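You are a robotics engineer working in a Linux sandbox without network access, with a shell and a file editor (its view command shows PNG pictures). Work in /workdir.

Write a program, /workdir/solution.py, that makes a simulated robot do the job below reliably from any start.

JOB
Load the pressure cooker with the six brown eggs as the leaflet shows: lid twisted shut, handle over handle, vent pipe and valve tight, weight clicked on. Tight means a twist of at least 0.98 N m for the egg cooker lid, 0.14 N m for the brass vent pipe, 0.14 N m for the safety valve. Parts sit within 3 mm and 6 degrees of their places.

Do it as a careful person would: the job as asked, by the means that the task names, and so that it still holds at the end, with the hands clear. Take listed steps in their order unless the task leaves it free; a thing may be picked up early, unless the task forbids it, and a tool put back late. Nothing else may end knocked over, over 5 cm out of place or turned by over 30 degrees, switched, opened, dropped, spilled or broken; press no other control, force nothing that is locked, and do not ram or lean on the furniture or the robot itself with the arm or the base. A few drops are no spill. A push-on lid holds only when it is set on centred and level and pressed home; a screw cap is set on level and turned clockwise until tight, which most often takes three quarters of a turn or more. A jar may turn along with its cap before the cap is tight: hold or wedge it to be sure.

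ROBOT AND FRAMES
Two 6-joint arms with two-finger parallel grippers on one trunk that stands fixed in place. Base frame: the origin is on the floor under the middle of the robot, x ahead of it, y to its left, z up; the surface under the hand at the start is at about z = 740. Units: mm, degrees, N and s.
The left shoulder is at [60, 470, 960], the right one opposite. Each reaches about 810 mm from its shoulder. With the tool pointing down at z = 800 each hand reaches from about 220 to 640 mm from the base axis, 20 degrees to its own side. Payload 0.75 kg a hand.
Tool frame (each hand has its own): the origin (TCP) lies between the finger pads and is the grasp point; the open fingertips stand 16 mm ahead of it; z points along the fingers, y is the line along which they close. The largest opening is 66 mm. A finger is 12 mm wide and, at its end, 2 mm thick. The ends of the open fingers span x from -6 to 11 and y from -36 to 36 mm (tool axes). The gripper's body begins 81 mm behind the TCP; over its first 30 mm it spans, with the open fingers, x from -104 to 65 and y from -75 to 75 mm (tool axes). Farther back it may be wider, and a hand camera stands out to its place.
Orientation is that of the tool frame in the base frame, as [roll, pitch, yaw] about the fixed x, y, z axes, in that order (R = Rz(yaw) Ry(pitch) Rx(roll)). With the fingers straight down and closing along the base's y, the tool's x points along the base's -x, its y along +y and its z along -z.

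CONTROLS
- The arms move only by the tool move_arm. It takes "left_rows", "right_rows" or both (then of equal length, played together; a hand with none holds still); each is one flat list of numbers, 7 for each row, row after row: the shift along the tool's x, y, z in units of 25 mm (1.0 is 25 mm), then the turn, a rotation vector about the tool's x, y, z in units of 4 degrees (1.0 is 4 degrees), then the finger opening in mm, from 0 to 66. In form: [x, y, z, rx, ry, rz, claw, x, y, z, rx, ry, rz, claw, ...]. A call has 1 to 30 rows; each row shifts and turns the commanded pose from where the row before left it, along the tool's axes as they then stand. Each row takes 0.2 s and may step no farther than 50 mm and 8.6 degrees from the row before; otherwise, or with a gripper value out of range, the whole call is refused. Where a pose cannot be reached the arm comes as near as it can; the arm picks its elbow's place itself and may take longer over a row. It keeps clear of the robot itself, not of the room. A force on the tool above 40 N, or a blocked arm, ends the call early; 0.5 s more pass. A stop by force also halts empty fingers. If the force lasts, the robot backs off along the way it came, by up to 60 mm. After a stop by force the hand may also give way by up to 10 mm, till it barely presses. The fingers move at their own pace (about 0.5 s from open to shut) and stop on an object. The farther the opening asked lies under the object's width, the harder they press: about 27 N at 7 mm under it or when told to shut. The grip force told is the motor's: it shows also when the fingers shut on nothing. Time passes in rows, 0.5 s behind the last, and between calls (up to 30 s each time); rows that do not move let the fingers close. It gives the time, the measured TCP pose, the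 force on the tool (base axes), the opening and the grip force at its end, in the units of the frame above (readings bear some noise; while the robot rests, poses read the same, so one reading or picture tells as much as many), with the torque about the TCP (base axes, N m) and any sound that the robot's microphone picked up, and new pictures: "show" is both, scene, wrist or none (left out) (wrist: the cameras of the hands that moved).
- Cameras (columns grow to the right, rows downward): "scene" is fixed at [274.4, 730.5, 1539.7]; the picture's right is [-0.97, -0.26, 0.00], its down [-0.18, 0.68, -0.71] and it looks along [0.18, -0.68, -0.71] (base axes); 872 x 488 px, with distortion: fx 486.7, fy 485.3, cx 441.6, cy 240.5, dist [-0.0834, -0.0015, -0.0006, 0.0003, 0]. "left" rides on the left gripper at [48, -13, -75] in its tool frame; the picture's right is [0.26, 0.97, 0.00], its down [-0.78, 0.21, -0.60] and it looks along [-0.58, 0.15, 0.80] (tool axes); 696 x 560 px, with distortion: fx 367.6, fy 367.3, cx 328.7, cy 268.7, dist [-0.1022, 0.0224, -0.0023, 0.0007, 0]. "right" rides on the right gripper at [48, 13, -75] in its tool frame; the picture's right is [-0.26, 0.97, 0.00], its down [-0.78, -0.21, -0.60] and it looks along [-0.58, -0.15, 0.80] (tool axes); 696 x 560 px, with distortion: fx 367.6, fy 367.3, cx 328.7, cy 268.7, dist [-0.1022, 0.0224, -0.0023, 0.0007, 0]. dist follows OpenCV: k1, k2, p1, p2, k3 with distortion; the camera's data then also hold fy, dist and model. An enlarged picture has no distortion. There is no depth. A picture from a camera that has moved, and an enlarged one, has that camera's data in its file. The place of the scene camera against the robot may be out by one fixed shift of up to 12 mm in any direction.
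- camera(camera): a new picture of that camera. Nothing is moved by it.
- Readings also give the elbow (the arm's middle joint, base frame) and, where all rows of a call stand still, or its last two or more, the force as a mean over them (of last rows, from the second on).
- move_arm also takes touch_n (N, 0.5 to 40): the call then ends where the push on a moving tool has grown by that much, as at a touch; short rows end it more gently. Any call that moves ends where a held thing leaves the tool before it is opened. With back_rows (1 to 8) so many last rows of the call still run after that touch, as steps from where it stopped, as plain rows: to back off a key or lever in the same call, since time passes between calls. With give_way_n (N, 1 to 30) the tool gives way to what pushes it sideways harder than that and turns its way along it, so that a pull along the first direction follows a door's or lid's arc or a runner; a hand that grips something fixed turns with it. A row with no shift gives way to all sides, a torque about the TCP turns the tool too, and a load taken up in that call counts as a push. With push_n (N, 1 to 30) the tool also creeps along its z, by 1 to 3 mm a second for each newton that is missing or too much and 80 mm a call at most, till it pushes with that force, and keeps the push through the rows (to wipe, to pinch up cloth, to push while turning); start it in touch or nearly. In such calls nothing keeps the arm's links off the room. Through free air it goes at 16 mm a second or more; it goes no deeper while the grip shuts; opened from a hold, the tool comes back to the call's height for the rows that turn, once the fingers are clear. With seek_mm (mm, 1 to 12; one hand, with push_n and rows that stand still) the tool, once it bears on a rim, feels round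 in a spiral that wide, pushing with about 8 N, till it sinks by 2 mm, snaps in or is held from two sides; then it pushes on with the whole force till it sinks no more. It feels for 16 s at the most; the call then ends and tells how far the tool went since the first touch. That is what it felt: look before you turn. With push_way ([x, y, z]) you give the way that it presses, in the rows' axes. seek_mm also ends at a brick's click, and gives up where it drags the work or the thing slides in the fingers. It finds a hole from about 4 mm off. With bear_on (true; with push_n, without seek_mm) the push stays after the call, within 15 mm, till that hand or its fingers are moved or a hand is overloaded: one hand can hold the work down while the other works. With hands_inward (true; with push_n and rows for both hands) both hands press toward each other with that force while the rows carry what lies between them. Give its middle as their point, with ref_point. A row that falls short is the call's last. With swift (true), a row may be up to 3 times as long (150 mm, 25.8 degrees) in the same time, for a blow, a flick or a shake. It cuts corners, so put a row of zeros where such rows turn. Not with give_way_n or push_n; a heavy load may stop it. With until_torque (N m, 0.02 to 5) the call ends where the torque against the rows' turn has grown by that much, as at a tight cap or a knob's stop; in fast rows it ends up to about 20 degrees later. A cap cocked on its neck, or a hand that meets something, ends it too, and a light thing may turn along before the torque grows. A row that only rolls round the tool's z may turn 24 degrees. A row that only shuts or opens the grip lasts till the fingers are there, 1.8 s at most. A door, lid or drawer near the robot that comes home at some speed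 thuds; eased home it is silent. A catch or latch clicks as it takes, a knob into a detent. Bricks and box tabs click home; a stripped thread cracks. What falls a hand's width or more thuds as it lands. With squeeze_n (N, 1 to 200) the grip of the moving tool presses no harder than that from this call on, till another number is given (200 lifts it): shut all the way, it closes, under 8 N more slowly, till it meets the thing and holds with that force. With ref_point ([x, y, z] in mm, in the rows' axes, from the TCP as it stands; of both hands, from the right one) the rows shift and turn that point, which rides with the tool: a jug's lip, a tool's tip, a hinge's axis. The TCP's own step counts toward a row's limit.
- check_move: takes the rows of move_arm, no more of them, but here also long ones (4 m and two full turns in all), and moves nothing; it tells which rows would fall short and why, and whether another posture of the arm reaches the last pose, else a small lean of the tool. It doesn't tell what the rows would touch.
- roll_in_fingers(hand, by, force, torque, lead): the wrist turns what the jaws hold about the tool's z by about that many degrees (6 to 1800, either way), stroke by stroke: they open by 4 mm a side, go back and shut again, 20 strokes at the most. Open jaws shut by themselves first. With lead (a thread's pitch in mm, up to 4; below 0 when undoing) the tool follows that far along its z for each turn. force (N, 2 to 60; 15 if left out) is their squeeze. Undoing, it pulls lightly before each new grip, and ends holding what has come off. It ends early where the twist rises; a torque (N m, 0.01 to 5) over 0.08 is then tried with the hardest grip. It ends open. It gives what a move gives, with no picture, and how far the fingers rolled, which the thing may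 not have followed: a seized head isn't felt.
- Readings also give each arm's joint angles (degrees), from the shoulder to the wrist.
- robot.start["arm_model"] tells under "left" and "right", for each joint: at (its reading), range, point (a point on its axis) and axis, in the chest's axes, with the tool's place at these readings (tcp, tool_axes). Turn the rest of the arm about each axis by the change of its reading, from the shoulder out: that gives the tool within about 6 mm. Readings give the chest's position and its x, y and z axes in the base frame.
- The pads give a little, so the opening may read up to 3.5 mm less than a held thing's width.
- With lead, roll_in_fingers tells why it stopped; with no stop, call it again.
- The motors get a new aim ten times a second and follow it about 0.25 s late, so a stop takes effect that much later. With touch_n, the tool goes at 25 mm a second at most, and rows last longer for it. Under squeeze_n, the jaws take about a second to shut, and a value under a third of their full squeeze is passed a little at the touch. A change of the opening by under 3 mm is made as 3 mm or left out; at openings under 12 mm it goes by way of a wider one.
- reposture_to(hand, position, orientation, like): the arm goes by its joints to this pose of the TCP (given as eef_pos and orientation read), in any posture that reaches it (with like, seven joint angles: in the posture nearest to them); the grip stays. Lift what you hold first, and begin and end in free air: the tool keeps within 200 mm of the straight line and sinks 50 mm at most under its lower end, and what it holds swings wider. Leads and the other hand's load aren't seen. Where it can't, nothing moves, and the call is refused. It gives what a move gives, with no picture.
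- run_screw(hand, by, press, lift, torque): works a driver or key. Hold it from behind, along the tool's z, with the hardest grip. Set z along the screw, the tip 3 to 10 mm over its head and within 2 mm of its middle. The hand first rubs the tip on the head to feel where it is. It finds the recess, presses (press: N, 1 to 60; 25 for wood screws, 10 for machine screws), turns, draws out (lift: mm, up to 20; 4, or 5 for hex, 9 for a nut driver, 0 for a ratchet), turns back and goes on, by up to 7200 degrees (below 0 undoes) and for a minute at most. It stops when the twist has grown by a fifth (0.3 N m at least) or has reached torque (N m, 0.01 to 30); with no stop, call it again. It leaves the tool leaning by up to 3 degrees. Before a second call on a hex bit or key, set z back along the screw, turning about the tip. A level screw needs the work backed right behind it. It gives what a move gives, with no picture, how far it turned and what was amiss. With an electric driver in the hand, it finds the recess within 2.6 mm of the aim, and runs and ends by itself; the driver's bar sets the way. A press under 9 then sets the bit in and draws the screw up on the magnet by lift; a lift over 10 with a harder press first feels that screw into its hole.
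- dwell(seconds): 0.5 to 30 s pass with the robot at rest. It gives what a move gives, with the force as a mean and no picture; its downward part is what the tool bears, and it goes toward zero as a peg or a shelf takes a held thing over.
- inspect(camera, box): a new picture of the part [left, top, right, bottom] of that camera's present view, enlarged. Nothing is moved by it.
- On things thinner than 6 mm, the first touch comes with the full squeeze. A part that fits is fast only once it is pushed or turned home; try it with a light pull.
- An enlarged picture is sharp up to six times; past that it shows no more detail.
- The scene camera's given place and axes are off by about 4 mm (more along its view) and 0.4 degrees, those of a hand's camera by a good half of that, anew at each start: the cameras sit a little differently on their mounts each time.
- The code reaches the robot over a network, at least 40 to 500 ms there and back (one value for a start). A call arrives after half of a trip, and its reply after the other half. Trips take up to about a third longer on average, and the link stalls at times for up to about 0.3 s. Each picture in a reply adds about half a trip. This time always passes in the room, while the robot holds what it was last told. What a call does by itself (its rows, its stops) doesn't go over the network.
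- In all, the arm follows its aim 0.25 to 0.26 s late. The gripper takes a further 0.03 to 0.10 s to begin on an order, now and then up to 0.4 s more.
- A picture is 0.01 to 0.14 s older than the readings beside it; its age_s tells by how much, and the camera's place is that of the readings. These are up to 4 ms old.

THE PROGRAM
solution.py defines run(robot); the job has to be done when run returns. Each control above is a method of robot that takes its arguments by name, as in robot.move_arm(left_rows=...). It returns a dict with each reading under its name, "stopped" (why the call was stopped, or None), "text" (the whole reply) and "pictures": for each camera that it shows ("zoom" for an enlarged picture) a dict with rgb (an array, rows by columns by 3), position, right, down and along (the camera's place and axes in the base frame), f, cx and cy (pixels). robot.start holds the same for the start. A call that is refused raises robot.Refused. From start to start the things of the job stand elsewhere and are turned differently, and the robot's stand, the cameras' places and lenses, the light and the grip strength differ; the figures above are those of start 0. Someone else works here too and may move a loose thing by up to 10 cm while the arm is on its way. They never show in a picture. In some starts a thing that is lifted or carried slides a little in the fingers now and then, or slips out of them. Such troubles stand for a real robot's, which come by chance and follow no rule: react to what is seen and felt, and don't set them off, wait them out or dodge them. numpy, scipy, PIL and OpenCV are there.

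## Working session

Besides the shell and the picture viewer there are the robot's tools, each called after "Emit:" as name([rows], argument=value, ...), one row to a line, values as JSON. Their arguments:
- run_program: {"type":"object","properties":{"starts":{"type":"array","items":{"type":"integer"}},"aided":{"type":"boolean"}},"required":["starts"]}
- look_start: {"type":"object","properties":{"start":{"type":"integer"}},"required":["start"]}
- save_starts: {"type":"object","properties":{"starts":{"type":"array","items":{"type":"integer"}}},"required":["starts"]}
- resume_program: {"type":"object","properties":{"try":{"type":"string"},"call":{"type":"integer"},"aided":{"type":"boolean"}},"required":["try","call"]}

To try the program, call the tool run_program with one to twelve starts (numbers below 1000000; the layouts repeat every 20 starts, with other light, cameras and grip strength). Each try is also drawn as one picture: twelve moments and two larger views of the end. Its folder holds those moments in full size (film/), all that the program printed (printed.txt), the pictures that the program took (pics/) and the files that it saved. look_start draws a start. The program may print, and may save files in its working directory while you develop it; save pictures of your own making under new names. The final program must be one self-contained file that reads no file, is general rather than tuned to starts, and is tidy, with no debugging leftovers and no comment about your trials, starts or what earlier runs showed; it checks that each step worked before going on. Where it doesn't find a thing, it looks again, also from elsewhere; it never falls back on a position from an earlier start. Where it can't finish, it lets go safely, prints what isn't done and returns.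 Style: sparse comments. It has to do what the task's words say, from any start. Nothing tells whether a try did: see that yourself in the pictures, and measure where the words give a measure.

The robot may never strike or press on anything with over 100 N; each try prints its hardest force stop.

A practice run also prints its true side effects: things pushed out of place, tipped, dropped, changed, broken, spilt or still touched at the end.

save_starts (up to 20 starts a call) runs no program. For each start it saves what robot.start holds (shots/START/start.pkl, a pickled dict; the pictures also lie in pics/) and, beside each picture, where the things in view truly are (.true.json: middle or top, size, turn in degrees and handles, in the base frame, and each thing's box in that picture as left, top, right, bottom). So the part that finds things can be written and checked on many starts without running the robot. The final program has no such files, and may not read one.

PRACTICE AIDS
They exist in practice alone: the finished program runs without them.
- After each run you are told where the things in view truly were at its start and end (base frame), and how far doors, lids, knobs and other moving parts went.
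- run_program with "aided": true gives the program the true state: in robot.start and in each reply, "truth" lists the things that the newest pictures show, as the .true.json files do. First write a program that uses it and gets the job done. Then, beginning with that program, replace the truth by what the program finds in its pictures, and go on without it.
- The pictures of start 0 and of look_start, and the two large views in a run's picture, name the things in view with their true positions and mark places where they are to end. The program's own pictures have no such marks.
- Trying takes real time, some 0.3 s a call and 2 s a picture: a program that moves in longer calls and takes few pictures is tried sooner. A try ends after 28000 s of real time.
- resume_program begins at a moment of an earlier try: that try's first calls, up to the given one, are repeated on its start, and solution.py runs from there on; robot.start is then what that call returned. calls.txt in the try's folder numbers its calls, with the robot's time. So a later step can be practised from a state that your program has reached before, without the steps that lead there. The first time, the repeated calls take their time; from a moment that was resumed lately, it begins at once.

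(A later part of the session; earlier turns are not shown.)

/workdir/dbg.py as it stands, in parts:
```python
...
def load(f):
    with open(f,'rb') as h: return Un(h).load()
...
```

```bash
cd /workdir; cat src/f_cell.py src/g_job.py src/z_run.py; cat dbg.py; cat solution.py; cat jl.py
```

```text
# ---------------------------------------------------------------- looking and handling

class Cell:
    """Both arms and the parts, with what every step needs: looking, reaching, gripping."""

    # x, y (towards the arm's own side), z, yaw and lean of the hand; the first four are always taken
    VIEWS = [(330, 290, 1060, 0, 0), (370, 150, 1050, -35, 8), (450, 250, 1020, -75, 10), (440, 230, 1020, 70, -10),
             (460, 280, 1050, 0, 0), (350, 400, 1030, 0, 0), (350, 160, 1030, 0, 0), (480, 400, 1030, -40, 0),
             (400, 330, 980, 30, -10), (380, 100, 1040, -60, 5)]

    def __init__(self, robot):
        self.robot, self.world = robot, World()
        world = self.world
        self.left, self.right = Arm(robot, 'left', world), Arm(robot, 'right', world)
        self.pot = Thing(world, 'pot', POT, period=360)
        self.lid = Thing(world, 'lid', LID, period=360)
        self.rack = Thing(world, 'rack', RACK, period=60)
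        self.eggs = [Thing(world, f'egg {k + 1}', EGG, 33) for k in range(6)]
        self.pipe = Thing(world, 'vent pipe', PIPE, 12)
        self.valve = Thing(world, 'safety valve', VALVE, 12, 60)
        self.weight = Thing(world, 'weight', WEIGHT)
        self.view = None

    def look(self, arm):
        """Takes a picture and refines all that it shows. Returns the things seen."""
        self.view = arm.picture()
        things = sorted(self.world.present(), key=lambda thing: -thing.radius)
        return [thing for thing in things if self.world.track(arm, thing, self.view)]

    def survey(self):
        self.park(self.left)
        for arm, kinds in ((self.right, [[self.rack], [self.pot], self.eggs]),
                           (self.left, [[self.lid], [self.valve], [self.weight], [self.pipe]])):
            for count, (x, y, z, yaw, lean) in enumerate(self.VIEWS):
                if count >= 4 and all(thing.base is not None for kind in kinds for thing in kind):
                    break
                arm.go(down([x, y * arm.hand, z], yaw * arm.hand, lean))
                self.look(arm)
                for kind in kinds:
                    missing = [thing for thing in kind if thing.base is None]
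                    if missing:
                        self.world.search(arm, missing, self.view, arm.place, 400)
            self.park(arm)
        missing = [thing.name for thing in self.world.things if thing.base is None]
        if missing:
            raise Trouble('not found: ' + ', '.join(missing))
        self.front = min(thing.place[0] for thing in self.world.present())

    def find(self, arm, thing):
        """Looks at a thing. If it is not where it was, looks around for it and returns False."""
        before = thing.place
        if thing in self.look(arm):
            return norm(thing.place - before) < 12
        if self.world.search(arm, [thing], self.view, before, 135):
            return False
        outward = bearing(before - arm.shoulder)
        for yaw, back, height in ((0, 50, 1010), (70, 50, 1010), (-70, 50, 1010), (0, 150, 1040), (140, 40, 1000),
                                  (-140, 40, 1000), (0, -40, 1000)):
            place = [*(before - back * heading(outward + yaw))[:2], height]
            self.travel(arm, arm.near(down(place, outward + yaw)))
            if thing in self.look(arm) or self.world.search(arm, [thing], self.view, before, 180):
                return False
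        raise Trouble(f'the {thing.name} cannot be found')

    def travel(self, arm, pose, speed=40.0):
        """Goes up, over everything, and down to `pose`."""
        top = max(thing.heights()[1] for thing in self.world.present() if not thing.holder)
        height = top + 15 + (arm.place[2] - arm.load.heights()[0] if arm.load else 22)
        if span(pose[:3, 3] - arm.place) > 12 or norm(between(arm.pose, pose)[3:]) > 8:
            arm.rise(height - arm.place[2], 0.6 * speed)
            if pose[2, 3] < height:
                arm.go(arm.near(moved(pose, (height - pose[2, 3]) * UP)), speed)
        arm.go(pose, speed)

    def park(self, arm):
        if self.world.present():
            arm.rise(980 - arm.place[2])
        arm.go(down([260, 400 * arm.hand, 1060], 0))

    def watch(self, arm, place):
        """Brings a free hand to where its camera overlooks `place`."""
        yaw = -75 * arm.hand
        self.travel(arm, arm.near(down([*(place - 290 * heading(yaw))[:2], 1020], yaw, 10)))

    def room(self, pose, gap, skip=()):
        """How far the hand at `pose` stays from the things."""
        points = apply(pose, hand_points(gap))
        return min(thing.distance(points).min() for thing in self.world.present()
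                   if thing not in skip and not thing.holder)

    def choose(self, arm, thing, grips, gap, lift):
        """The first of the grips (poses relative to the thing) that is in reach and has room."""
        best = None
        for grip in grips:
            pose = self.footing(thing) @ grip
            if arm.posture(pose, 8) is not None and arm.posture(moved(pose, lift * UP), 4) is not None:
                room = self.room(pose, gap, [thing])
                if room > 6:
                    return grip
                best = max(best or (-99, 0), (room, grip), key=lambda item: item[0])
        if not best or best[0] < 0:
            raise Trouble(f'there is no way to take the {thing.name}')
        return best[1]

    @staticmethod
    def footing(thing):
        return flat(thing.place, thing.yaw if thing.period else 0)

    def grasp(self, arm, thing, grips, width, squeeze, lift=60.0):
        """Closes the hand on a thing, looking at it all the way down."""
        gap = min(66, width + 16)
        for _ in range(5):
            grip = self.choose(arm, thing, grips, gap, lift)
            arm.opening = 66.0
            self.travel(arm, arm.near(moved(self.footing(thing) @ grip, 85 * UP)))
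            if not self.find(arm, thing):
                continue
            arm.opening = gap
            clear = thing.heights()[1] + 24 - (self.footing(thing) @ grip)[2, 3]
            arm.go(moved(self.footing(thing) @ grip, clear * UP), 20)
            if not self.find(arm, thing):
                continue
            pose = self.footing(thing) @ grip
            arm.settle(moved(pose, clear * UP))
            if arm.lower(pose):
                arm.shut(squeeze)
                if abs(arm.gap - width) < 4:
                    return
                arm.fingers(gap)
            arm.rise(50)
            self.world.loosen(thing.slot, [4, 4, 0, 0, 0, 4])
        raise Trouble(f'the {thing.name} could not be gripped')

    def pick(self, arm, thing, grips, width, squeeze, lift, weight=0.1):
        self.grasp(arm, thing, grips, width, squeeze, lift)
        local = inverse(arm.pose) @ thing.pose
        thing.put(local, 1.5, 2, 1.5, 2, arm)
        arm.load, arm.held_gap, arm.unloaded = thing, arm.gap, arm.drift.copy()
        arm.loosen(weight)
        arm.rise(lift, 12)
        if thing not in self.look(arm):
            self.world.loosen(thing.slot, [4, 4, 4, 5, 5, 5])
            if thing not in self.look(arm):
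                raise Mishap(f'the {thing.name} does not sit well in the hand')

    def release(self, arm, opening, shift=1.5, turn=2.0, lean=0.3):
        """Opens the hand on a thing that has been set down."""
        thing, arm.load = arm.load, None
        pose = flat(thing.place, thing.yaw)
        arm.fingers(opening, 3)
        thing.put(pose, shift, turn, 1.5, lean)


# ---------------------------------------------------------------- the job

class Job(Cell):
    HITCH, PIVOT = 178.0, 30.0
    EGG_LEAN, EGG_SEAT, FLOOR = -6.0, 18.7, 4.0

    def station(self, arm, skip):
        """The free place nearest to the pot where `arm` reaches all over it."""
        ring = np.vstack([lathe([(95, z)], 36) for z in (BOARD + 5, BOARD + 17, BOARD + 30)])
        others = [thing for thing in self.world.present() if thing not in skip]
        places = [np.array([x, y, 0.0]) for x in self.front + np.arange(55, 160, 5) for y in range(-300, 301, 5)]
        costs = [(span(place - self.pot.place) + 12 * max(0, span(place - arm.shoulder) - 522), place)
                 for place in places]
        for _, place in sorted(costs, key=lambda item: item[0]):
            if min(thing.distance(ring + place).min() for thing in others) > 14:
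                return place + BOARD * UP
        raise Trouble('there is no room for the pot')

    def grip_pot(self):
        grips = [down([self.HITCH, 0, 76], 180, lean) for lean in (0, -12, -24, 12)]
        self.grasp(self.right, self.pot, grips, 29, 200, 30)
        self.hitch = inverse(self.right.pose) @ self.pot.pose

    def slide_pot(self, place, yaw=None):
        """Slides the gripped pot like a trailer: along its handle, or about a point just beyond its middle."""
        arm, pot = self.right, self.pot
        riders = [(thing, inverse(pot.pose) @ thing.pose) for thing in self.world.present()
                  if thing is not pot and not thing.holder and span(thing.place - pot.place) < POT_MOUTH]

        def pivot():
            return pot.place - self.PIVOT * heading(pot.yaw)

        def move(shift, turn):
            start, centre = flat([*pot.place[:2], BOARD], pot.yaw), pivot()
            count = int(max(span(shift) / 10, abs(turn) / 3)) + 1
            path = [arm.posture(moved(turned(start, centre, turn * k / count * UP), shift * k / count)
                                @ inverse(self.hitch)) for k in range(1, count + 1)]
            if any(q is None for q in path):
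                raise Mishap('the pot cannot be slid that way')
            arm.follow(path, firm=-np.inf)
            reached = arm.pose @ self.hitch
            pot.put(flat([*reached[:2, 3], BOARD], bearing(reached[:3, 0])), 5, 3, 0.4, 0.4)

        for _ in range(3):
            way = place - self.PIVOT * heading(pot.yaw if yaw is None else yaw) - pivot()
            if span(way) < 18:
                break
            move(np.zeros(3), wrap(bearing(way) - pot.yaw, 180))
            move(heading(pot.yaw) * (way @ heading(pot.yaw)), 0)
        if yaw is not None:
            move(np.zeros(3), wrap(yaw - pot.yaw))
        for thing, local in riders:
            thing.put(pot.pose @ local, 5, 3, 1, 0.5)

    def leave_pot(self):
        self.right.fingers(56, 2)
        self.right.rise(90)
        yaw = self.pot.yaw - 180
        self.travel(self.right, self.right.near(down([*(self.pot.place - 170 * heading(yaw))[:2], 1020], yaw, 5)))
        self.find(self.right, self.pot)

    def fetch_pot(self):
        """Brings the pot within the right arm's reach."""
        for _ in range(3):
            place = self.station(self.right, [self.pot])
            if span(place - self.pot.place) < 22:
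                return
            self.grip_pot()
            self.slide_pot(place)
            self.leave_pot()
        raise Trouble('the pot does not come within reach')

    def load_rack(self):
        arm, rack, pot = self.right, self.rack, self.pot
        outward = bearing(rack.place - arm.shoulder) - rack.yaw
        grips = [down([0, 0, 86], outward + turn, lean) @ frame([-3, 0, 0])
                 for lean in (0, 12, 24) for turn in (0, 30, -30)]
        self.pick(arm, rack, grips, 21, 200, 120, 0.3)
        self.watch(self.left, pot.place)
        self.find(self.left, pot)
        yaw = rack.yaw + wrap(pot.yaw + 30 - rack.yaw, 60) - pot.yaw

        def hand(height):
            return flat(pot.place + height * UP, pot.yaw + yaw) @ inverse(rack.local)

        self.travel(arm, hand(POT_TOP + 12), 25)
        self.look(arm)
        if not self.find(self.left, pot):
            raise Mishap('the pot was moved')
        arm.settle(hand(POT_TOP + 12))
        arm.lower(hand(60), firm=9)
        self.look(arm)
        arm.lower(hand(self.FLOOR), 8, firm=9)
        print('rack at', inverse(pot.pose) @ rack.pose[:, 3])
        self.release(arm, 45)
        arm.rise(90)
        self.park(self.left)
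        self.look(arm)

    def hole(self, number):
        first = self.pot.yaw + wrap(self.rack.yaw - self.pot.yaw - 30, 60) + 30
        way = heading(first + 60 * number)
        return self.rack.place + HOLE_RING * way + (PLATE + self.EGG_SEAT) * UP, bearing(-way)

    def load_egg(self, egg, number):
        arm = self.right
        outward = bearing(egg.place - arm.shoulder)
        roll = wrap(self.hole(number)[1] - bearing(self.pot.place - arm.shoulder))
        yaws = sorted(range(0, 360, 15), key=lambda yaw: abs(wrap(yaw - outward) - np.clip(roll, -130, 130)))
        grips = [down([0, 0, -1.5], yaw, self.EGG_LEAN) @ frame([-3, 0, -11.5]) for yaw in yaws]
        self.pick(arm, egg, grips, 42, 8, 45)

        def hand(height):
            place, yaw = self.hole(number)
            pose = down([0, 0, 0], yaw, self.EGG_LEAN)
            return moved(pose, place + height * UP - apply(pose, egg.local[:3, 3]))

        self.travel(arm, hand(100), 28)
        self.world.loosen(egg.slot, [1, 1, 1, 1, 1, 1])
        self.look(arm)
        arm.go(hand(42), 12)
        self.look(arm)
        arm.settle(hand(38), 0.8)
        arm.lower(hand(0), 4)
        print('egg at', egg.place - self.hole(number)[0])
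        self.release(arm, 48, lean=2)
        arm.lower(moved(arm.pose, 8 * UP))
        arm.rise(90, 10)
        self.look(arm)


def run(robot):
    Cell(robot).survey()
"""development hooks: logging, drawing, checkpoints"""
import sys, os, io, time, pickle, numpy as np, cv2
sys.path.insert(0,'/workdir')
import core
from core import *
np.set_printoptions(suppress=True,precision=1,linewidth=220)
SHAPES=['POT','RACK','LID','EGG','PIPE','VALVE','WEIGHT']
class D: jl=[]; n=0; calls=0; im=None; cell=None; verbose=True; robot=None; truth={}; draw=True; save=True; out='.'; lines=[]
class Pk(pickle.Pickler):
    def persistent_id(s,o):
        if isinstance(o,(Spy,Fake)): return ('robot',)
        if isinstance(o,Picture): return ('none',)
        if isinstance(o,list):
            for n in SHAPES:
                if o is getattr(core,n): return ('shape',n)
        if isinstance(o,Solid):
            for n in SHAPES:
                for i,p in enumerate(getattr(core,n)):
                    if o is p: return ('piece',n,i)
class Un(pickle.Unpickler):
    def persistent_load(s,p):
        if p[0]=='robot': return D.robot
        if p[0]=='none': return None
        return getattr(core,p[1]) if p[0]=='shape' else getattr(core,p[1])[min(p[2],len(getattr(core,p[1]))-1)]
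def dump(o,f):
    with open(f,'wb') as h: Pk(h).dump(o)
def load(f):
    with open(f,'rb') as h: return Un(h).load()
def true_pose(t):
    n=t['name']; c=np.array(t['centre'],float); a=t['yaw']+270; z=t['foot_top_z'][0]
    if 'pot' in n: return 'pot',np.r_[(c-48.5*heading(a))[:2],z],a
    if 'lid' in n: return 'lid',np.r_[(c-58.5*heading(a))[:2],z],a
    if 'rack' in n: return 'rack',np.r_[c[:2],z],t['yaw']
    if 'egg' in n: return 'egg',c,0
    if 'pipe' in n: return 'vent pipe',np.r_[c[:2],z+8],0
    if 'valve' in n: return 'safety valve',np.r_[c[:2],z+8],t['yaw']
    if 'weight' in n: return 'weight',np.r_[c[:2],z],0
    return None,None,None
class Fake:
    def __init__(s,reply): s.reply=reply
    def camera(s,**k): return s.reply
class Spy:
    def __init__(s,robot): s.r=robot; s.start=robot.start; s.Refused=robot.Refused
    def __getattr__(s,name):
        f=getattr(s.r,name)
        def call(**k):
            r=f(**k); D.calls+=1
            extra=[l for l in r.get('text','').split('\n') if l and not l.startswith(('left_','right_','chest','clock')) and 'joints allow a turn' not in l]
            if name!='camera' and (extra or r.get('stopped')): print(f'   [{D.calls}] {name}',{a:b for a,b in k.items() if 'rows' not in a},'|',r.get('stopped'),'|',' / '.join(extra)[:400])
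            if name=='camera' and k['camera']!='scene':
                flush(); D.n+=1; D.last=r
                if D.save: dump((D.cell,k['camera'],r),f'look{D.n:03d}.pkl')
                print(f'  look {D.n} [{D.calls}] {k["camera"]} at',getattr(D.cell,k['camera']).place)
            if 'truth' in r: D.truth=r['truth']
            return r
        return call
def flush():
    if D.im is not None: cv2.imwrite(f'{D.out}/look{D.n:03d}.jpg',D.im,[1,88])
    D.im=None
    if D.lines and D.verbose: print('     '+'; '.join(D.lines))
    D.lines=[]
def report(w,kind,arm,thing,pic,fit,ok):
    if D.im is None and D.draw: D.im=cv2.resize(pic.rgb[:,:,::-1],None,fx=1.5,fy=1.5,interpolation=cv2.INTER_CUBIC)
    if not fit.count or thing.name=='fingers' and ok and fit.surprise<1: return
    seen,match=fit_last[id(fit)] if id(fit) in fit_last else w.last
    px=(pic.pixels(seen)+.5)*1.5-.5
    if D.draw and (ok or kind=='track'):
        for p,m in zip(px,match): cv2.circle(D.im,tuple(np.rint(p*4).astype(int)),5,((0,255,0) if m else (255,0,0)) if ok else (0,0,255),-1,cv2.LINE_AA,2)
        cv2.putText(D.im,f'{thing.name[:5]} {fit.share:.2f}/{fit.surprise:.0f}',tuple(np.clip(px.mean(0),10,1100).astype(int)),0,.45,(255,255,0) if ok else (0,0,255),1,cv2.LINE_AA)
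    st=w.state; w.state=fit.state; p=thing.pose if not thing.holder else thing.local; w.state=st
    txt=f'{"" if kind=="track" else "S:"}{"" if ok else "NO "}{thing.name} {fit.share:.2f}/{fit.surprise:.0f}/{fit.count}'
    if thing.name!='fingers' and (not thing.name.startswith('egg') or kind!='track' or thing.holder): txt+=f' {p[:3,3]}'+(f' {bearing(p[:3,0])%thing.period:.1f}' if thing.period else '')+(f' t{tilt(p):.1f}' if tilt(p)>.6 else '')
    if ok or kind=='track' or fit.share>.35: D.lines.append(txt)
fit_last={}
_fit=World.fit
def fit(w,*a,**k):
    r=_fit(w,*a,**k)
    if len(fit_last)>50: 
        for key in list(fit_last)[:30]: del fit_last[key]
    if r.count: fit_last[id(r)]=w.last
    return r
World.fit=fit; World.report=report
def status(c,truth=None):
    flush()
    T=[true_pose(t) for t in (truth or [])]
    for t in c.world.present():
        line=f'   {t.name:13s}{t.place} yaw {t.yaw%(t.period or 360):.1f} tilt {tilt(t.pose):.1f}'
        m=[(norm(p-t.place),p,a) for n,p,a in T if n and t.name.startswith(n)]
        if m: _,p,a=min(m,key=lambda x:x[0]); line+=f'  err {t.place-p}'+(f' {wrap(t.yaw-a,t.period):.1f}' if t.period else '')
        print(line)
    for a in(c.left,c.right): print('  ',a.side,'off',c.world.state[a.offset].round(2).tolist(),'sd',np.sqrt(np.diag(c.world.cover)[a.offset]).round(2).tolist(),'seat',c.world.state[a.seat])
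_follow=Arm.follow
def follow(a,path,firm=np.inf,**k):
    flush(); q0=a.q.copy(); d0=a.drift.copy()
    try: return _follow(a,path,firm,**k)
    finally:
        cmd=a.solve(a.command,a.q)
        if cmd is not None:
            D.jl.append(dict(n=D.calls,side=a.side,q0=q0,q=a.q.copy(),path=np.array(path),cmd=cmd,slack=a.slack.copy(),drift=d0,F=a.force,M=a.moment,load=a.load and a.load.name,firm=firm,J=a.forward(a.q)[1]))
        print(f'   [{D.calls}] {a.side[0]} n{len(path)} at {a.place} lag {getattr(a,"lag",0)} F {a.force} M {a.moment.round(2).tolist()} gap {a.gap}'+('' if firm==np.inf else f' firm {firm}'))
Arm.follow=follow
_fingers=Arm.fingers
def fingers(a,o,*r,**k):
    flush(); _fingers(a,o,*r,**k); print(f'   [{D.calls}] {a.side[0]} fingers {o} {k} gap {a.gap} force {a.reply[a.side+"_gripper_force"]} at {a.place}')
Arm.fingers=fingers
OUT=sys.stdout
def say(*a): print(*a); print(*a,file=OUT)
def truth(c,names=None):
    r=D.robot.camera(camera='scene'); flush()
    for t in r.get('truth',[]):
        n,p,a=true_pose(t)
        if n and (not names or n in names): print('   TRUTH',n,p,a%360,'tilt',t['tilt'],t['foot_top_z'],{k:v for k,v in t.items() if k not in('name','centre','size','yaw','tilt','foot_top_z','box')})
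def main(robot,f,cls,resume=None):
    import contextlib,traceback
    global OUT; OUT=sys.stdout
    with open('log.txt','w') as h, contextlib.redirect_stdout(h):
        t=time.time()
        try: f(begin(robot,cls,resume))
        except Exception: flush(); say(traceback.format_exc()[-700:])
        pickle.dump(D.jl,open('jl.pkl','wb')); D.jl=[]
        flush(); say(f'calls {D.calls} looks {D.n} cpu {time.process_time():.0f} wall {time.time()-t:.0f}')
def begin(robot,cls=None,resume=None):
    D.robot=Spy(robot); D.n=0; D.calls=0; D.im=None; D.lines=[]
    if resume: D.cell,D.calls,D.n=load(resume)
    else: D.cell=cls(D.robot)
    return D.cell
def check(name):
    flush(); dump((D.cell,D.calls,D.n),f'ck_{name}.pkl'); print(f'== checkpoint {name} call {D.calls}')
import sys; sys.path.insert(0,'/workdir')
from dbg import *
def job(c):
    c.load_rack(); truth(c,['pot','rack']); check('rack')
def run(robot): main(robot,job,Job,'/workdir/runs/020_start0/ck_pot.pkl')
import pickle,sys,numpy as np
np.set_printoptions(suppress=True,precision=2,linewidth=220,floatmode='fixed',sign=' ')
L=pickle.load(open(sys.argv[1]+'/jl.pkl','rb'))
for e in L:
    if int(sys.argv[2])<=e['n']<=int(sys.argv[3]) and e['side'][0] in sys.argv[4]:
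        ix=[0,1,2,4]
        print(e['n'],'want',(e['path'][-1]-e['q0'])[ix],'got',(e['q']-e['q0'])[ix],'sl',e['slack'][ix].round(1),'c-m',(e['cmd']-e['q'])[ix],'a',e['drift'][[1,2]],'b',e['drift'][[7,8]],'F',e['F'])
```

```bash
cd /workdir; cat runs/021_start0/log.txt | cut -c1-260; python3 jl.py runs/021_start0 55 89 r
```

```text
   [43] r n9 at [ 574.8 -281.2  923.4] lag [-4.2  2.  -0.6 -0.3 -0.4 -0.2] F [-12.4  -5.7  -2.1] M [0.09, 0.02, 0.1] gap 65.7
  look 12 [44] right at [ 574.8 -281.2  923.4]
     pot 0.85/1/61 [ 445.6 -114.   751.9] 225.3; rack 0.96/2/209 [ 568.3 -280.   752. ] 29.5
   [45] r n4 at [ 566.6 -277.2  865.9] lag [ 4.6 -1.7  0.1  0.2  0.1 -0.1] F [2.1 0.3 1.9] M [-0.01, 0.07, 0.08] gap 36.9
  look 13 [46] right at [ 566.6 -277.2  865.9]
     rack 0.96/3/231 [ 568.4 -280.2  752. ] 29.5
   [47] r n1 at [ 569.7 -277.   866.2] lag [ 1.5 -2.1 -0.2  0.  -0.  -0.2] F [-10.4  -3.3  -1.5] M [-0.05, 0.03, -0.01] gap 36.9
   [48] r n1 at [ 570.8 -277.4  867.1] lag [ 0.4 -1.7 -1.1  0.   0.1 -0.1] F [-9.  -4.5 -0.6] M [-0.01, -0.05, -0.01] gap 36.9
   [49] r n1 at [ 570.5 -278.2  865.4] lag [ 0.7 -0.9  0.6 -0.2 -0.2 -0.1] F [-5.4 -2.   1.7] M [-0.05, 0.05, -0.07] gap 36.9
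   [50] r n1 at [ 571.2 -278.7  865.3] lag [-0.  -0.4  0.7 -0.2 -0.1 -0.1] F [-1.6 -0.8  1.6] M [0.0, 0.07, 0.09] gap 36.9
   [51] r n2 at [ 570.9 -279.   857.8] lag [ 0.3 -0.1  0.7 -0.2  0.2 -0.1] F [1.4 0.1 1.6] M [-0.02, 0.07, 0.08] gap 36.9 firm 2.5
   [52] r n2 at [ 571.1 -279.1  853.4] lag [ 0.   0.  -1.8 -0.2  0.2  0. ] F [1.7 1.  3.6] M [0.0, 0.11, 0.08] gap 36.9 firm 2.5
   [53] r n3 at [ 570.  -279.7  844.1] lag [ 1.1  0.6  0.7 -0.1  0.1  0.2] F [ 0.8 -0.3  2.8] M [-0.02, 0.13, 0.04] gap 36.9 firm 2.5
   [54] r n2 at [ 572.  -279.4  838.2] lag [-0.9  0.2 -0.2  0.  -0.   0.2] F [-12.   -4.1   0.2] M [0.02, 0.11, 0.02] gap 36.9 firm 2.5
   [55] r fingers 0 {'squeeze_n': 200} gap 21.3 force 27.3 at [ 572.9 -278.9  838.2]
   [56] r fingers 0 {} gap 21.3 force 27.2 at [ 572.9 -278.9  838.2]
   [57] r n13 at [ 573.3 -280.2  954. ] lag [-0.3  1.2  4.2  0.4 -0.2  0.1] F [-11.3  -3.6  -4.9] M [0.08, -0.02, 0.0] gap 21.3
  look 14 [58] right at [ 573.3 -280.2  954. ]
     pot 0.70/0/55 [ 445.6 -113.7  752. ] 225.2; rack 0.93/0/199 [ 3.9 -0.  86.3] 50.8
   [59] l n13 at [ 367.9  166.8 1018.2] lag [ 2.7 -0.4  1.6 -0.5  0.  -0. ] F [-5.2  5.3 -2.9] M [0.04, 0.02, 0.13] gap 66.1
  look 15 [60] left at [ 367.9  166.8 1018.2]
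     lid 0.71/0/126 [553.  264.4 752.1] 214.6; pot 0.68/2/237 [ 446.2 -114.   752. ] 225.0; rack 0.83/1/100 [ 3.9 -0.  86.3] 50.8
   [61] r n11 at [ 449.5 -111.   948.2] lag [ 0.6 -2.7  2.   0.3  0.1 -0.2] F [-10.3 -10.1  -3.6] M [0.05, -0.06, 0.08] gap 21.3
  look 16 [62] right at [ 449.5 -111.   948.2]
     rack 0.89/0/201 [ 3.9 -0.  86.3] 50.8; egg 1 0.80/1/35; egg 5 0.86/0/53; egg 6 0.83/0/30
  look 17 [63] left at [ 368.2  166.6 1018.4]
     NO fingers 0.80/0/78; lid 0.69/6/125 [553.2 264.7 752.1] 214.6; pot 0.68/4/165 [ 446.3 -114.   752. ] 224.7; rack 0.82/2/159 [ 3.9 -0.1 86.4] 50.8
   [64] r n1 at [ 451.1 -115.8  945. ] lag [-0.9  2.3  5.5  0.7 -0.4  0.3] F [9.3 8.2 0.1] M [-0.12, 0.05, 0.07] gap 21.3
   [65] r n1 at [ 450.2 -114.9  945.5] lag [ 0.   1.5  5.   0.3 -0.7  0.4] F [ 1.4  1.6 -4.2] M [-0.01, 0.0, -0.04] gap 21.3
   [66] r n1 at [ 451.8 -113.9  948.7] lag [-1.6  0.4  1.8  0.1  0.2  0.3] F [ 6.2  4.4 -2.5] M [-0.01, 0.12, -0.02] gap 21.3
   [67] r n1 at [ 450.8 -114.   951.1] lag [-0.6  0.5 -0.6  0.1  0.1  0.2] F [ 8.   6.6 -1.6] M [-0.09, -0.04, -0.08] gap 21.3
   [68] r n2 at [ 448.7 -115.1  941.2] lag [ 1.5  1.7  2.4  0.3 -0.4  0.1] F [ 9.2  9.2 -0.5] M [-0.08, 0.06, -0.06] gap 20.9 firm 9
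   [69] r n2 at [ 449.1 -114.6  936.2] lag [ 1.1  1.2 -0.1 -0.  -0.1 -0. ] F [-1.7 -1.1 -0.3] M [0.04, -0.04, -0.09] gap 20.9 firm 9
   [70] r n2 at [ 450.  -113.7  932.6] lag [ 0.2  0.2 -4.1 -0.  -0.1 -0. ] F [0.3 0.2 2. ] M [-0.05, 0.07, -0.09] gap 20.9 firm 9
   [71] r n3 at [ 451.2 -114.2  922.6] lag [-1.   0.7 -1.6  0.1  0.2 -0. ] F [1.3 0.4 1.6] M [-0.03, 0.11, 0.12] gap 20.9 firm 9
   [72] r n3 at [ 448.7 -112.5  914.4] lag [ 1.6 -1.  -0.9 -0.2 -0.1 -0. ] F [-0.2 -0.4  1.3] M [-0.09, -0.02, 0.03] gap 20.9 firm 9
   [73] r n3 at [ 450.2 -112.9  905.8] lag [ 0.1 -0.6  0.2  0.2  0.1  0. ] F [1.1 0.9 1.9] M [-0.02, 0.09, -0.01] gap 20.9 firm 9
   [74] r n2 at [ 450.3 -112.9  899.3] lag [-0.  -0.6 -0.9  0.2  0.1  0. ] F [0.3 0.3 1.6] M [-0.02, 0.09, -0.02] gap 20.9 firm 9
  look 18 [75] right at [ 450.3 -112.9  899.3]
     pot 0.79/2/196 [ 446.1 -113.8  752. ] 224.8; NO rack 0.23/1/200 [ 3.9 -0.1 86.4] 50.7; NO egg 5 0.30/0/40
   [76] r n2 at [ 449.5 -113.9  890.4] lag [ 0.5  0.5  1.7 -0.1  0.1  0.1] F [1.  1.8 0.2] M [-0.09, 0.0, -0.03] gap 20.9 firm 9
   [77] r n2 at [ 449.1 -114.3  883.6] lag [ 0.9  0.9  1.3 -0.1 -0.   0.1] F [-3.1 -2.3  0.3] M [-0.01, -0.1, -0.1] gap 20.9 firm 9
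   [78] r n2 at [ 448.5 -115.5  876.2] lag [ 1.5  2.1  1.6  0.3 -0.6 -0.2] F [-8.7 -7.8 -1.2] M [0.04, 0.0, -0.13] gap 20.9 firm 9
   [79] r n2 at [ 451.3 -114.1  871.7] lag [-1.2  0.7 -1.2  0.1 -0.  -0.2] F [ 0.6 -0.1  1.1] M [-0.02, 0.08, 0.11] gap 20.9 firm 9
   [80] r n3 at [ 450.1 -113.2  863. ] lag [-0.  -0.2  0.3 -0.   0.2 -0.1] F [0.8 0.7 1.6] M [-0.07, 0.06, 0.1] gap 20.9 firm 9
   [81] r n2 at [ 449.8 -113.1  856.9] lag [ 0.3 -0.3 -0.8  0.1 -0.   0.1] F [ 0.9 -0.1  2.1] M [-0.09, 0.0, 0.1] gap 20.9 firm 9
   [82] r n3 at [ 449.2 -113.4  849.9] lag [ 0.9  0.  -1.  -0.1  0.1  0.1] F [0.7 1.1 2.2] M [-0.04, 0.09, -0.03] gap 20.9 firm 9
   [83] r n3 at [ 449.7 -113.3  844.8] lag [ 0.4 -0.1 -3.1 -0.1  0.2  0.1] F [1.  1.1 7.1] M [-0.19, 0.21, -0.04] gap 20.9 firm 9
   [84] r n3 at [ 450.9 -112.1  844.4] lag [-0.8 -1.3 -9.9 -0.5  0.5  0.1] F [-2.6 -2.3 13.6] M [-0.23, 0.24, -0.04] gap 20.9 firm 9
rack at [-2.6 -0.2  5.8  1. ]
   [85] r fingers 45 {} gap 44.8 force 0.1 at [ 451.2 -111.5  843.9]
   [86] r n6 at [ 455.  -110.4  928.5] lag [-3.7 -1.1  5.5  0.1 -0.2  0. ] F [ 0.3  0.6 -4.8] M [0.07, -0.05, -0.06] gap 44.8
   [87] l n13 at [ 259.4  401.4 1062.7] lag [ 0.6 -1.2 -2.8  0.6  0.3  0.2] F [ 4.4 -1.7  1.9] M [-0.05, -0.06, -0.09] gap 66.1
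  look 19 [88] right at [ 455.  -110.4  928.5]
     pot 0.83/3/192 [ 446. -114.  752.] 224.8; rack 0.96/9/200 [ 447.3 -112.5  755.9] 19.4; egg 5 0.78/0/57
   TRUTH rack [ 447. -108.  756.] 260.0 tilt 0 [756.0, 846.0] {}
   TRUTH pot [ 445.7 -109.1  752. ] 226.0 tilt 0 [752.0, 852.0] {}
== checkpoint rack call 89
calls 89 looks 19 cpu 3 wall 65
57 want [  0.00  -3.81 -16.10  19.91] got [ -0.03  -3.57 -15.74  19.63] sl [-0.30  0.60 -1.00  1.00] c-m [ 0.10 -0.38 -0.47 -0.07] a [-0.39  0.41] b [ 0.40  0.52] F [-11.30  -3.60  -4.90]
61 want [22.02 -6.09 11.66 -5.83] got [22.39 -5.56 11.10 -5.68] sl [ 1.00  1.00 -1.00  1.00] c-m [ 0.06 -0.47  0.15 -0.27] a [-0.33  0.12] b [ 0.40  0.52] F [-10.30 -10.10  -3.60]
64 want [-0.39 -0.45  0.30 -0.10] got [-0.54  0.08  0.42  0.01] sl [-1.00 -1.00  1.00  0.20] c-m [-0.35 -1.76  1.04 -0.44] a [-0.84  0.63] b [ 0.40  0.52] F [ 9.30  8.20  0.10]
65 want [ 0.15 -0.52 -0.12 -0.10] got [-0.06 -0.05 -0.00  0.04] sl [ 0.20 -1.00  0.00 -0.70] c-m [ 0.16 -2.13  0.43 -0.54] a [-1.10  0.55] b [ 0.56  0.50] F [ 1.40  1.60 -4.20]
66 want [ 0.21 -0.47 -0.12 -0.14] got [ 0.12 -0.30 -0.07 -0.45] sl [ 1.00 -1.00 -1.00 -1.00] c-m [ 0.28 -2.07  0.33 -0.21] a [-1.33  0.86] b [ 0.57  0.50] F [ 6.20  4.40 -2.50]
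67 want [ 0.09 -0.17 -0.04  0.31] got [ 0.04 -0.17 -0.16  0.41] sl [ 1.00 -1.00 -1.00  1.00] c-m [ 0.31 -2.01  0.50 -0.29] a [-1.43  0.88] b [ 0.57  0.50] F [ 8.00  6.60 -1.60]
68 want [ 0.04  0.09  1.27 -1.34] got [ 0.00 -0.01  1.90 -1.38] sl [ 1.00 -0.20  1.00 -1.00] c-m [ 0.33 -1.46  0.82 -0.38] a [-1.44  0.95] b [ 0.57  0.50] F [ 9.20  9.20 -0.50]
69 want [ 0.04  0.25  0.55 -1.29] got [-0.01 -0.11  1.16 -1.47] sl [ 1.00  1.00  1.00 -1.00] c-m [ 0.36 -0.29  0.48 -0.19] a [-1.22  0.59] b [ 0.57  0.49] F [-1.70 -1.10 -0.30]
70 want [ 0.05  0.55  0.50 -1.12] got [ 0.01  0.43 -0.07 -0.36] sl [ 1.00  1.00  1.00 -1.00] c-m [ 0.37 -0.34  1.33 -1.02] a [-1.03  0.27] b [ 0.57  0.49] F [ 0.30  0.20  2.00]
71 want [ 0.04  0.34  1.62 -2.03] got [ 0.00  0.32  1.36 -1.79] sl [ 1.00  1.00  1.00 -1.00] c-m [ 0.39 -0.35  1.29 -0.87] a [-0.97  0.53] b [ 0.59  0.50] F [ 1.30  0.40  1.60]
72 want [ 0.04  0.29  1.24 -1.48] got [ 0.14  0.08  1.43 -1.53] sl [ 1.00  1.00  1.00 -1.00] c-m [ 0.28 -0.16  0.99 -0.72] a [-0.96  0.68] b [ 0.60  0.50] F [-0.20 -0.40  1.30]
73 want [-0.10  0.50  0.73 -1.18] got [ 0.02  0.62  0.56 -1.08] sl [ 0.20  1.00  1.00 -1.00] c-m [-0.03 -0.37  1.26 -0.84] a [-0.85  0.59] b [ 0.60  0.50] F [ 1.10  0.90  1.90]
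74 want [-0.12  0.22  1.04 -1.29] got [-0.01  0.30  0.72 -1.02] sl [-0.80  1.00  1.00 -1.00] c-m [-0.34 -0.40  1.49 -1.06] a [-0.91  0.67] b [ 0.60  0.50] F [ 0.30  0.30  1.60]
76 want [-0.07  0.25  0.95 -1.18] got [-0.09  0.06  1.63 -1.80] sl [-1.00  1.00  1.00 -1.00] c-m [-0.28 -0.17  0.66 -0.31] a [-0.95  0.83] b [ 0.60  0.50] F [ 1.00  1.80  0.20]
77 want [ 0.02  0.56  0.06 -0.49] got [-0.03  0.29  0.80 -1.02] sl [-0.80  1.00  1.00 -1.00] c-m [-0.19  0.00  0.27 -0.11] a [-0.86  0.50] b [ 0.60  0.50] F [-3.10 -2.30  0.30]
78 want [ 0.05  0.67 -0.05 -0.57] got [-0.07  0.71  0.19 -0.17] sl [-0.40  1.00  0.60 -1.00] c-m [ 0.01 -0.17  0.20 -0.77] a [-0.73  0.15] b [ 0.60  0.50] F [-8.70 -7.80 -1.20]
79 want [ 0.12  0.39  0.41 -1.46] got [-0.01  0.46  0.05 -1.11] sl [ 0.60  1.00  1.00 -1.00] c-m [ 0.33 -0.21  1.10 -0.90] a [-0.74  0.24] b [ 0.60  0.50] F [ 0.60 -0.10  1.10]
80 want [ 0.13  0.38  0.96 -1.41] got [ 0.18  0.32  1.14 -1.68] sl [ 1.00  1.00  1.00 -1.00] c-m [ 0.30 -0.10  0.73 -0.44] a [-0.77  0.42] b [ 0.60  0.50] F [ 0.80  0.70  1.60]
81 want [-0.05  0.54  0.37 -0.76] got [ 0.01  0.54  0.22 -0.54] sl [ 0.60  1.00  1.00 -1.00] c-m [ 0.15 -0.15  1.00 -0.82] a [-0.75  0.35] b [ 0.60  0.50] F [ 0.90 -0.10  2.10]
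82 want [-0.06  0.51  0.66 -1.24] got [-0.01  0.20  1.04 -1.44] sl [ 0.10  1.00  1.00 -1.00] c-m [-0.00  0.17  0.54 -0.50] a [-0.74  0.41] b [ 0.60  0.50] F [ 0.70  1.10  2.20]
83 want [-0.04  0.84  0.09 -0.80] got [-0.01  0.41  0.27 -0.76] sl [-0.30  1.00  1.00 -1.00] c-m [-0.10  0.44  0.55 -0.65] a [-0.59  0.24] b [ 0.60  0.50] F [ 1.00  1.10  7.10]
84 want [-0.04  0.99  0.24 -1.02] got [ 0.01  0.02  0.05 -0.57] sl [-0.60  1.00  1.00 -1.00] c-m [-0.23  1.18  0.87 -1.12] a [-0.38  0.17] b [ 0.60  0.50] F [-2.60 -2.30 13.60]
86 want [-0.00 -4.64 -9.25 13.89] got [ -0.21  -3.42 -10.38  14.01] sl [-0.60 -1.00 -1.00  1.00] c-m [ 0.03 -2.20  0.79 -0.59] a [-0.38  0.17] b [ 0.60  0.50] F [ 0.30  0.60 -4.80]
```

```bash
cd /workdir; cat > jt.py <<'EOF'
import pickle,sys,numpy as np
np.set_printoptions(suppress=True,precision=2,linewidth=220,floatmode='fixed',sign=' ')
L=pickle.load(open(sys.argv[1]+'/jl.pkl','rb'))
for e in L:
    if int(sys.argv[2])<=e['n']<=int(sys.argv[3]) and e['side'][0] in sys.argv[4]:
        J=e['J']; tau=np.degrees(J[:3].T@e['F'])/1000+J[3:].T@e['M']
        print(e['n'],'got',(e['q']-e['q0']),'tau',-tau,'c-m',(e['cmd']-e['q']))
EOF
python3 jt.py runs/021_start0 43 89 r
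```

```text
43 got [-21.56  47.27 -52.66  -0.18  10.59   2.69] tau [ 0.42 -1.65 -3.52  0.10 -2.71  0.10] c-m [ 0.43 -1.24  2.16 -0.84 -1.62  1.05]
45 got [  0.92   0.23  10.63  -0.63 -11.04   1.06] tau [ 0.19  1.16  1.05  0.10  0.35  0.08] c-m [ 0.54 -0.26  1.42 -0.56 -0.95  0.62]
47 got [-0.25  0.77 -1.49  0.21  0.71 -0.31] tau [-0.37 -1.89 -3.38 -0.11 -2.22 -0.01] c-m [-0.17 -0.29  0.43 -0.32 -0.82 -0.01]
48 got [-0.08  0.08 -0.33 -0.00  0.15  0.02] tau [ 0.53 -1.22 -2.78  0.20 -1.96 -0.01] c-m [-0.26 -0.30  0.65 -0.31 -0.94 -0.10]
49 got [-0.18  0.12  0.11  0.32 -0.04 -0.25] tau [ 0.03  0.32 -1.09 -0.00 -1.21 -0.07] c-m [-0.17 -0.39  1.12 -0.62 -1.04  0.09]
50 got [-0.04  0.04 -0.05 -0.11 -0.08 -0.01] tau [ 0.00  0.65 -0.06  0.03 -0.42  0.09] c-m [-0.15 -0.68  1.27 -0.85 -1.04  0.41]
51 got [ 0.02  0.09  1.31 -0.11 -1.70  0.05] tau [ 0.14  0.94  0.77  0.09  0.20  0.08] c-m [-0.11 -0.11  1.10 -0.81 -0.50  0.68]
52 got [-0.02  0.31  0.28 -0.00 -0.59  0.09] tau [-0.26  2.08  1.49 -0.08  0.30  0.08] c-m [-0.07  0.09  0.96 -0.83 -0.63  0.63]
53 got [-0.02  0.40  1.09 -0.00 -1.39  0.09] tau [ 0.27  1.48  0.87  0.09  0.01  0.04] c-m [ 0.01  0.31  0.30 -0.85 -0.09  0.50]
54 got [-0.00  1.07 -0.83 -0.10 -0.03  0.03] tau [-0.27 -1.53 -3.64 -0.15 -2.63  0.02] c-m [ 0.11 -0.09  0.09 -0.78 -0.67  0.24]
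57 got [ -0.03  -3.57 -15.74  -0.27  19.63   0.01] tau [-0.36 -2.72 -3.60 -0.22 -2.33 -0.00] c-m [ 0.10 -0.38 -0.47 -0.52 -0.07  0.20]
61 got [22.39 -5.56 11.10  0.18 -5.68 36.74] tau [ 0.08 -2.01 -4.07  0.05 -2.81  0.08] c-m [ 0.06 -0.47  0.15 -0.06 -0.27  0.36]
64 got [-0.54  0.08  0.42  0.02  0.01  0.07] tau [ 0.08  0.12  2.57  0.12  2.36  0.07] c-m [-0.35 -1.76  1.04  0.16 -0.44  0.11]
65 got [-0.06 -0.05 -0.00  0.50  0.04  0.01] tau [-0.08 -2.21 -0.81 -0.04  0.41 -0.04] c-m [ 0.16 -2.13  0.43 -0.21 -0.54 -0.16]
66 got [ 0.12 -0.30 -0.07 -0.41 -0.45  0.04] tau [ 0.55 -1.35  0.75  0.12  1.40 -0.02] c-m [ 0.28 -2.07  0.33 -0.17 -0.21 -0.32]
67 got [ 0.04 -0.17 -0.16  0.06  0.41 -0.06] tau [ 0.41 -0.80  1.66  0.22  2.03 -0.08] c-m [ 0.31 -2.01  0.50  0.01 -0.29 -0.35]
68 got [ 0.00 -0.01  1.90  0.16 -1.38 -0.10] tau [-0.19 -0.12  2.62 -0.07  2.50 -0.06] c-m [ 0.33 -1.46  0.82 -0.06 -0.38 -0.30]
69 got [-0.01 -0.11  1.16  0.05 -1.47 -0.11] tau [-0.10 -0.15 -0.48 -0.08 -0.34 -0.09] c-m [ 0.36 -0.29  0.48 -0.19 -0.19 -0.20]
70 got [ 0.01  0.43 -0.07 -0.00 -0.36  0.01] tau [ 0.12  0.99  0.60 -0.01 -0.01 -0.09] c-m [ 0.37 -0.34  1.33 -0.33 -1.02  0.05]
71 got [ 0.00  0.32  1.36 -0.35 -1.79  0.05] tau [ 0.19  0.80  0.67  0.08  0.15  0.12] c-m [ 0.39 -0.35  1.29 -0.09 -0.87  0.20]
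72 got [ 0.14  0.08  1.43  0.50 -1.53  0.07] tau [ 0.05  0.63  0.24  0.11 -0.13  0.03] c-m [ 0.28 -0.16  0.99 -0.22 -0.72  0.20]
73 got [ 0.02  0.62  0.56 -0.45 -1.08  0.10] tau [ 0.06  1.01  0.84 -0.03  0.21 -0.01] c-m [-0.03 -0.37  1.26 -0.11 -0.84 -0.09]
74 got [-0.01  0.30  0.72 -0.00 -1.02  0.00] tau [ 0.01  0.80  0.51 -0.05  0.01 -0.02] c-m [-0.34 -0.40  1.49  0.13 -1.06 -0.46]
76 got [-0.09  0.06  1.63  0.30 -1.80 -0.15] tau [-0.31  0.18  0.52 -0.06  0.33 -0.03] c-m [-0.28 -0.17  0.66 -0.02 -0.31 -0.41]
77 got [-0.03  0.29  0.80  0.06 -1.02 -0.04] tau [-0.13 -0.07 -0.88 -0.03 -0.70 -0.10] c-m [-0.19  0.00  0.27 -0.17 -0.11 -0.39]
78 got [-0.07  0.71  0.19  0.06 -0.17 -0.39] tau [ 0.01 -1.59 -3.53 -0.11 -2.31 -0.13] c-m [ 0.01 -0.17  0.20 -0.35 -0.77  0.01]
79 got [-0.01  0.46  0.05 -0.22 -1.11  0.05] tau [ 0.15  0.55  0.35  0.08  0.01  0.11] c-m [ 0.33 -0.21  1.10 -0.23 -0.90  0.60]
80 got [ 0.18  0.32  1.14 -0.05 -1.68  0.30] tau [-0.08  0.86  0.68  0.05  0.13  0.10] c-m [ 0.30 -0.10  0.73 -0.12 -0.44  0.49]
81 got [ 0.01  0.54  0.22  0.04 -0.54  0.20] tau [ 0.27  1.12  0.72  0.23  0.06  0.10] c-m [ 0.15 -0.15  1.00 -0.08 -0.82  0.30]
82 got [-0.01  0.20  1.04  0.10 -1.44 -0.04] tau [-0.14  1.22  0.91 -0.10  0.17 -0.03] c-m [-0.00  0.17  0.54 -0.12 -0.50 -0.17]
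83 got [-0.01  0.41  0.27 -0.07 -0.76  0.02] tau [-0.02  3.67  2.20 -0.03  0.04 -0.04] c-m [-0.10  0.44  0.55 -0.11 -0.65 -0.40]
84 got [ 0.01  0.02  0.05 -0.02 -0.57  0.01] tau [-0.01  6.53  2.56 -0.02 -0.95 -0.04] c-m [-0.23  1.18  0.87 -0.07 -1.12 -0.49]
86 got [ -0.21  -3.42 -10.38   0.06  14.01  -0.16] tau [-0.07 -2.48 -1.23 -0.07  0.18 -0.06] c-m [ 0.03 -2.20  0.79 -0.17 -0.59 -0.06]
```

```bash
cd /workdir; ls runs; ls runs/*/jl.pkl runs/*/jlog.pkl; cat > jt.py <<'EOF'
import pickle,sys,numpy as np
np.set_printoptions(suppress=True,precision=2,linewidth=220,floatmode='fixed',sign=' ')
L=pickle.load(open(sys.argv[1]+'/jl.pkl','rb'))
for e in L:
    if int(sys.argv[2])<=e['n']<=int(sys.argv[3]) and e['side'][0] in sys.argv[4]:
        J=e['J']; tau=np.degrees(J[:3].T@e['F'])/1000
        t=-np.r_[tau[0],tau[1]-tau[4],tau[2]-tau[4]]
        p=np.vstack([e['q0'],e['path']]); 
        if len(sys.argv)>5 and len(p)<5: continue
        print(e['n'],e['side'][0],'q',e['q'][1:3].round(),'last',(p[-1]-p[max(-3,-len(p))])[:3],'tau',t,'c-m',(e['cmd']-e['q'])[[0,1,2,4]],'b',e['drift'][6:9],e['load'])
EOF
python3 jt.py runs/020_start0 0 189 rl big
```

```text
002_start1
003_start0
004_start0
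005_start0
006_start2
007_start0
008_start0
009_start0
010_start0
011_start0
012_start0
013_start0
014_start0
015_start0
016_start0
017_start0
018_start0
019_start0
019_start21
019_start22
019_start23
019_start24
019_start25
020_start0
021_start0
runs/018_start0/jlog.pkl
runs/021_start0/jl.pklTraceback (most recent call last):
  File "/workdir/jt.py", line 3, in <module>
    L=pickle.load(open(sys.argv[1]+'/jl.pkl','rb'))
                  ~~~~^^^^^^^^^^^^^^^^^^^^^^^^^^^^
FileNotFoundError: [Errno 2] No such file or directory: 'runs/020_start0/jl.pkl'
```

```bash
cd /workdir; cat t6.py | head -50; python3 - <<'EOF'
import pickle
L=pickle.load(open('runs/018_start0/jlog.pkl','rb'))
print(len(L)); print(L[3] if not isinstance(L[3],dict) else {k:(v if k!='text' else '') for k,v in L[3].items()})
EOF
```

```text
from dev import *
np.set_printoptions(suppress=True,linewidth=200,precision=2)
L=pickle.load(open('runs/018_start0/jlog.pkl','rb'))
st=pickle.load(open('shots/0/start.pkl','rb'))
for a,side in enumerate(('left','right')):
    k=Kin(st,side); D=[]
    for i in range(len(L)):
        tag,paths,m,clk,stp,reach,F=L[i]
        q=paths[a][-1]; d=q-(paths[a][-2] if len(paths[a])>1 else L[i-1][1][a][-1])
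        p,R,J=k.fk(q); rad=p-np.array([60,470*(1-2*a),0]); rad[2]=0; rad/=np.linalg.norm(rad)
        B=np.array([rad,[-rad[1],rad[0],0],[0,0,1]]); J=np.vstack([B@J[:3],B@J[3:]])
        D.append((tag,q,np.sign(d),q-m[a],J,np.array(F[a])))
    tags=np.array([d[0] for d in D]); Q,S,E,J,F=[np.array([d[i] for d in D]) for i in range(1,6)]
    X=np.einsum('nij,nj->ni',J,E)
    print(side)
    for off,name in ((3,'appr'),(5,'slow'),(1,'dith'),(7,'step')):
        print(name,'repeat sd',(X[off::10]-X[off+1::10]).std(0)/1.41,'mean',(X[off::10]-X[off+1::10]).mean(0))
    for sel in (['direct'],['appr'],['slow'],['step'],['dither'],['dither2']):
        m=np.isin(tags,sel); res=np.zeros((m.sum(),6)); C=[]
        for j in range(6):
            A=np.c_[np.ones(m.sum()),S[m,j],(J[m,2,j]-J[:,2,j].mean())]
            c=np.linalg.lstsq(A,E[m,j],rcond=1e-6)[0]; res[:,j]=E[m,j]-A@c; C.append(c)
        C=np.array(C); print(sel,'a',C[:,0],'b',C[:,1],'g',C[:,2]); print('    res',res.std(0),'cart',np.einsum('nij,nj->ni',J[m],res).std(0))
240
('appr', [array([[ 29.23573199,  21.31240354,  85.7749684 ,   7.26931176,
         68.13063186, -63.72695328],
       [ 29.93573199,  19.91240354,  84.3749684 ,   8.66931176,
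         69.13063186, -64.92695328],
       [ 29.58573199,  20.61240354,  85.0749684 ,   7.96931176,
         68.63063186, -64.32695328],
       [ 29.23573199,  21.31240354,  85.7749684 ,   7.26931176,
         68.13063186, -63.72695328],
       [ 28.88573199,  22.01240354,  86.4749684 ,   6.56931176,
         67.63063186, -63.12695328],
       [ 28.53573199,  22.71240354,  87.1749684 ,   5.86931176,
         67.13063186, -62.52695328]]), array([[20.17176477, 16.92847424, 83.24766395,  2.3055939 , 69.41816547,
        -7.10387728],
       [20.87176477, 15.52847424, 81.84766395,  3.7055939 , 70.41816547,
        -8.30387728],
       [20.52176477, 16.22847424, 82.54766395,  3.0055939 , 69.91816547,
        -7.70387728],
       [20.17176477, 16.92847424, 83.24766395,  2.3055939 , 69.41816547,
        -7.10387728],
       [19.82176477, 17.62847424, 83.94766395,  1.6055939 , 68.91816547,
        -6.50387728],
       [19.47176477, 18.32847424, 84.64766395,  0.9055939 , 68.41816547,
        -5.90387728]])], [array([ 28.68037044,  22.48903763,  86.76087072,   6.87243388,
        67.35397435, -63.42893929]), array([19.81384318, 17.81639507, 84.55688673,  1.40611509, 68.67070711,
       -6.27475342])], 13.4, None, False, [[0.0, -1.4, 2.4, -0.02, 0.11, -0.05], [2.0, 0.7, 3.0, 0.01, 0.09, 0.11]])
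```

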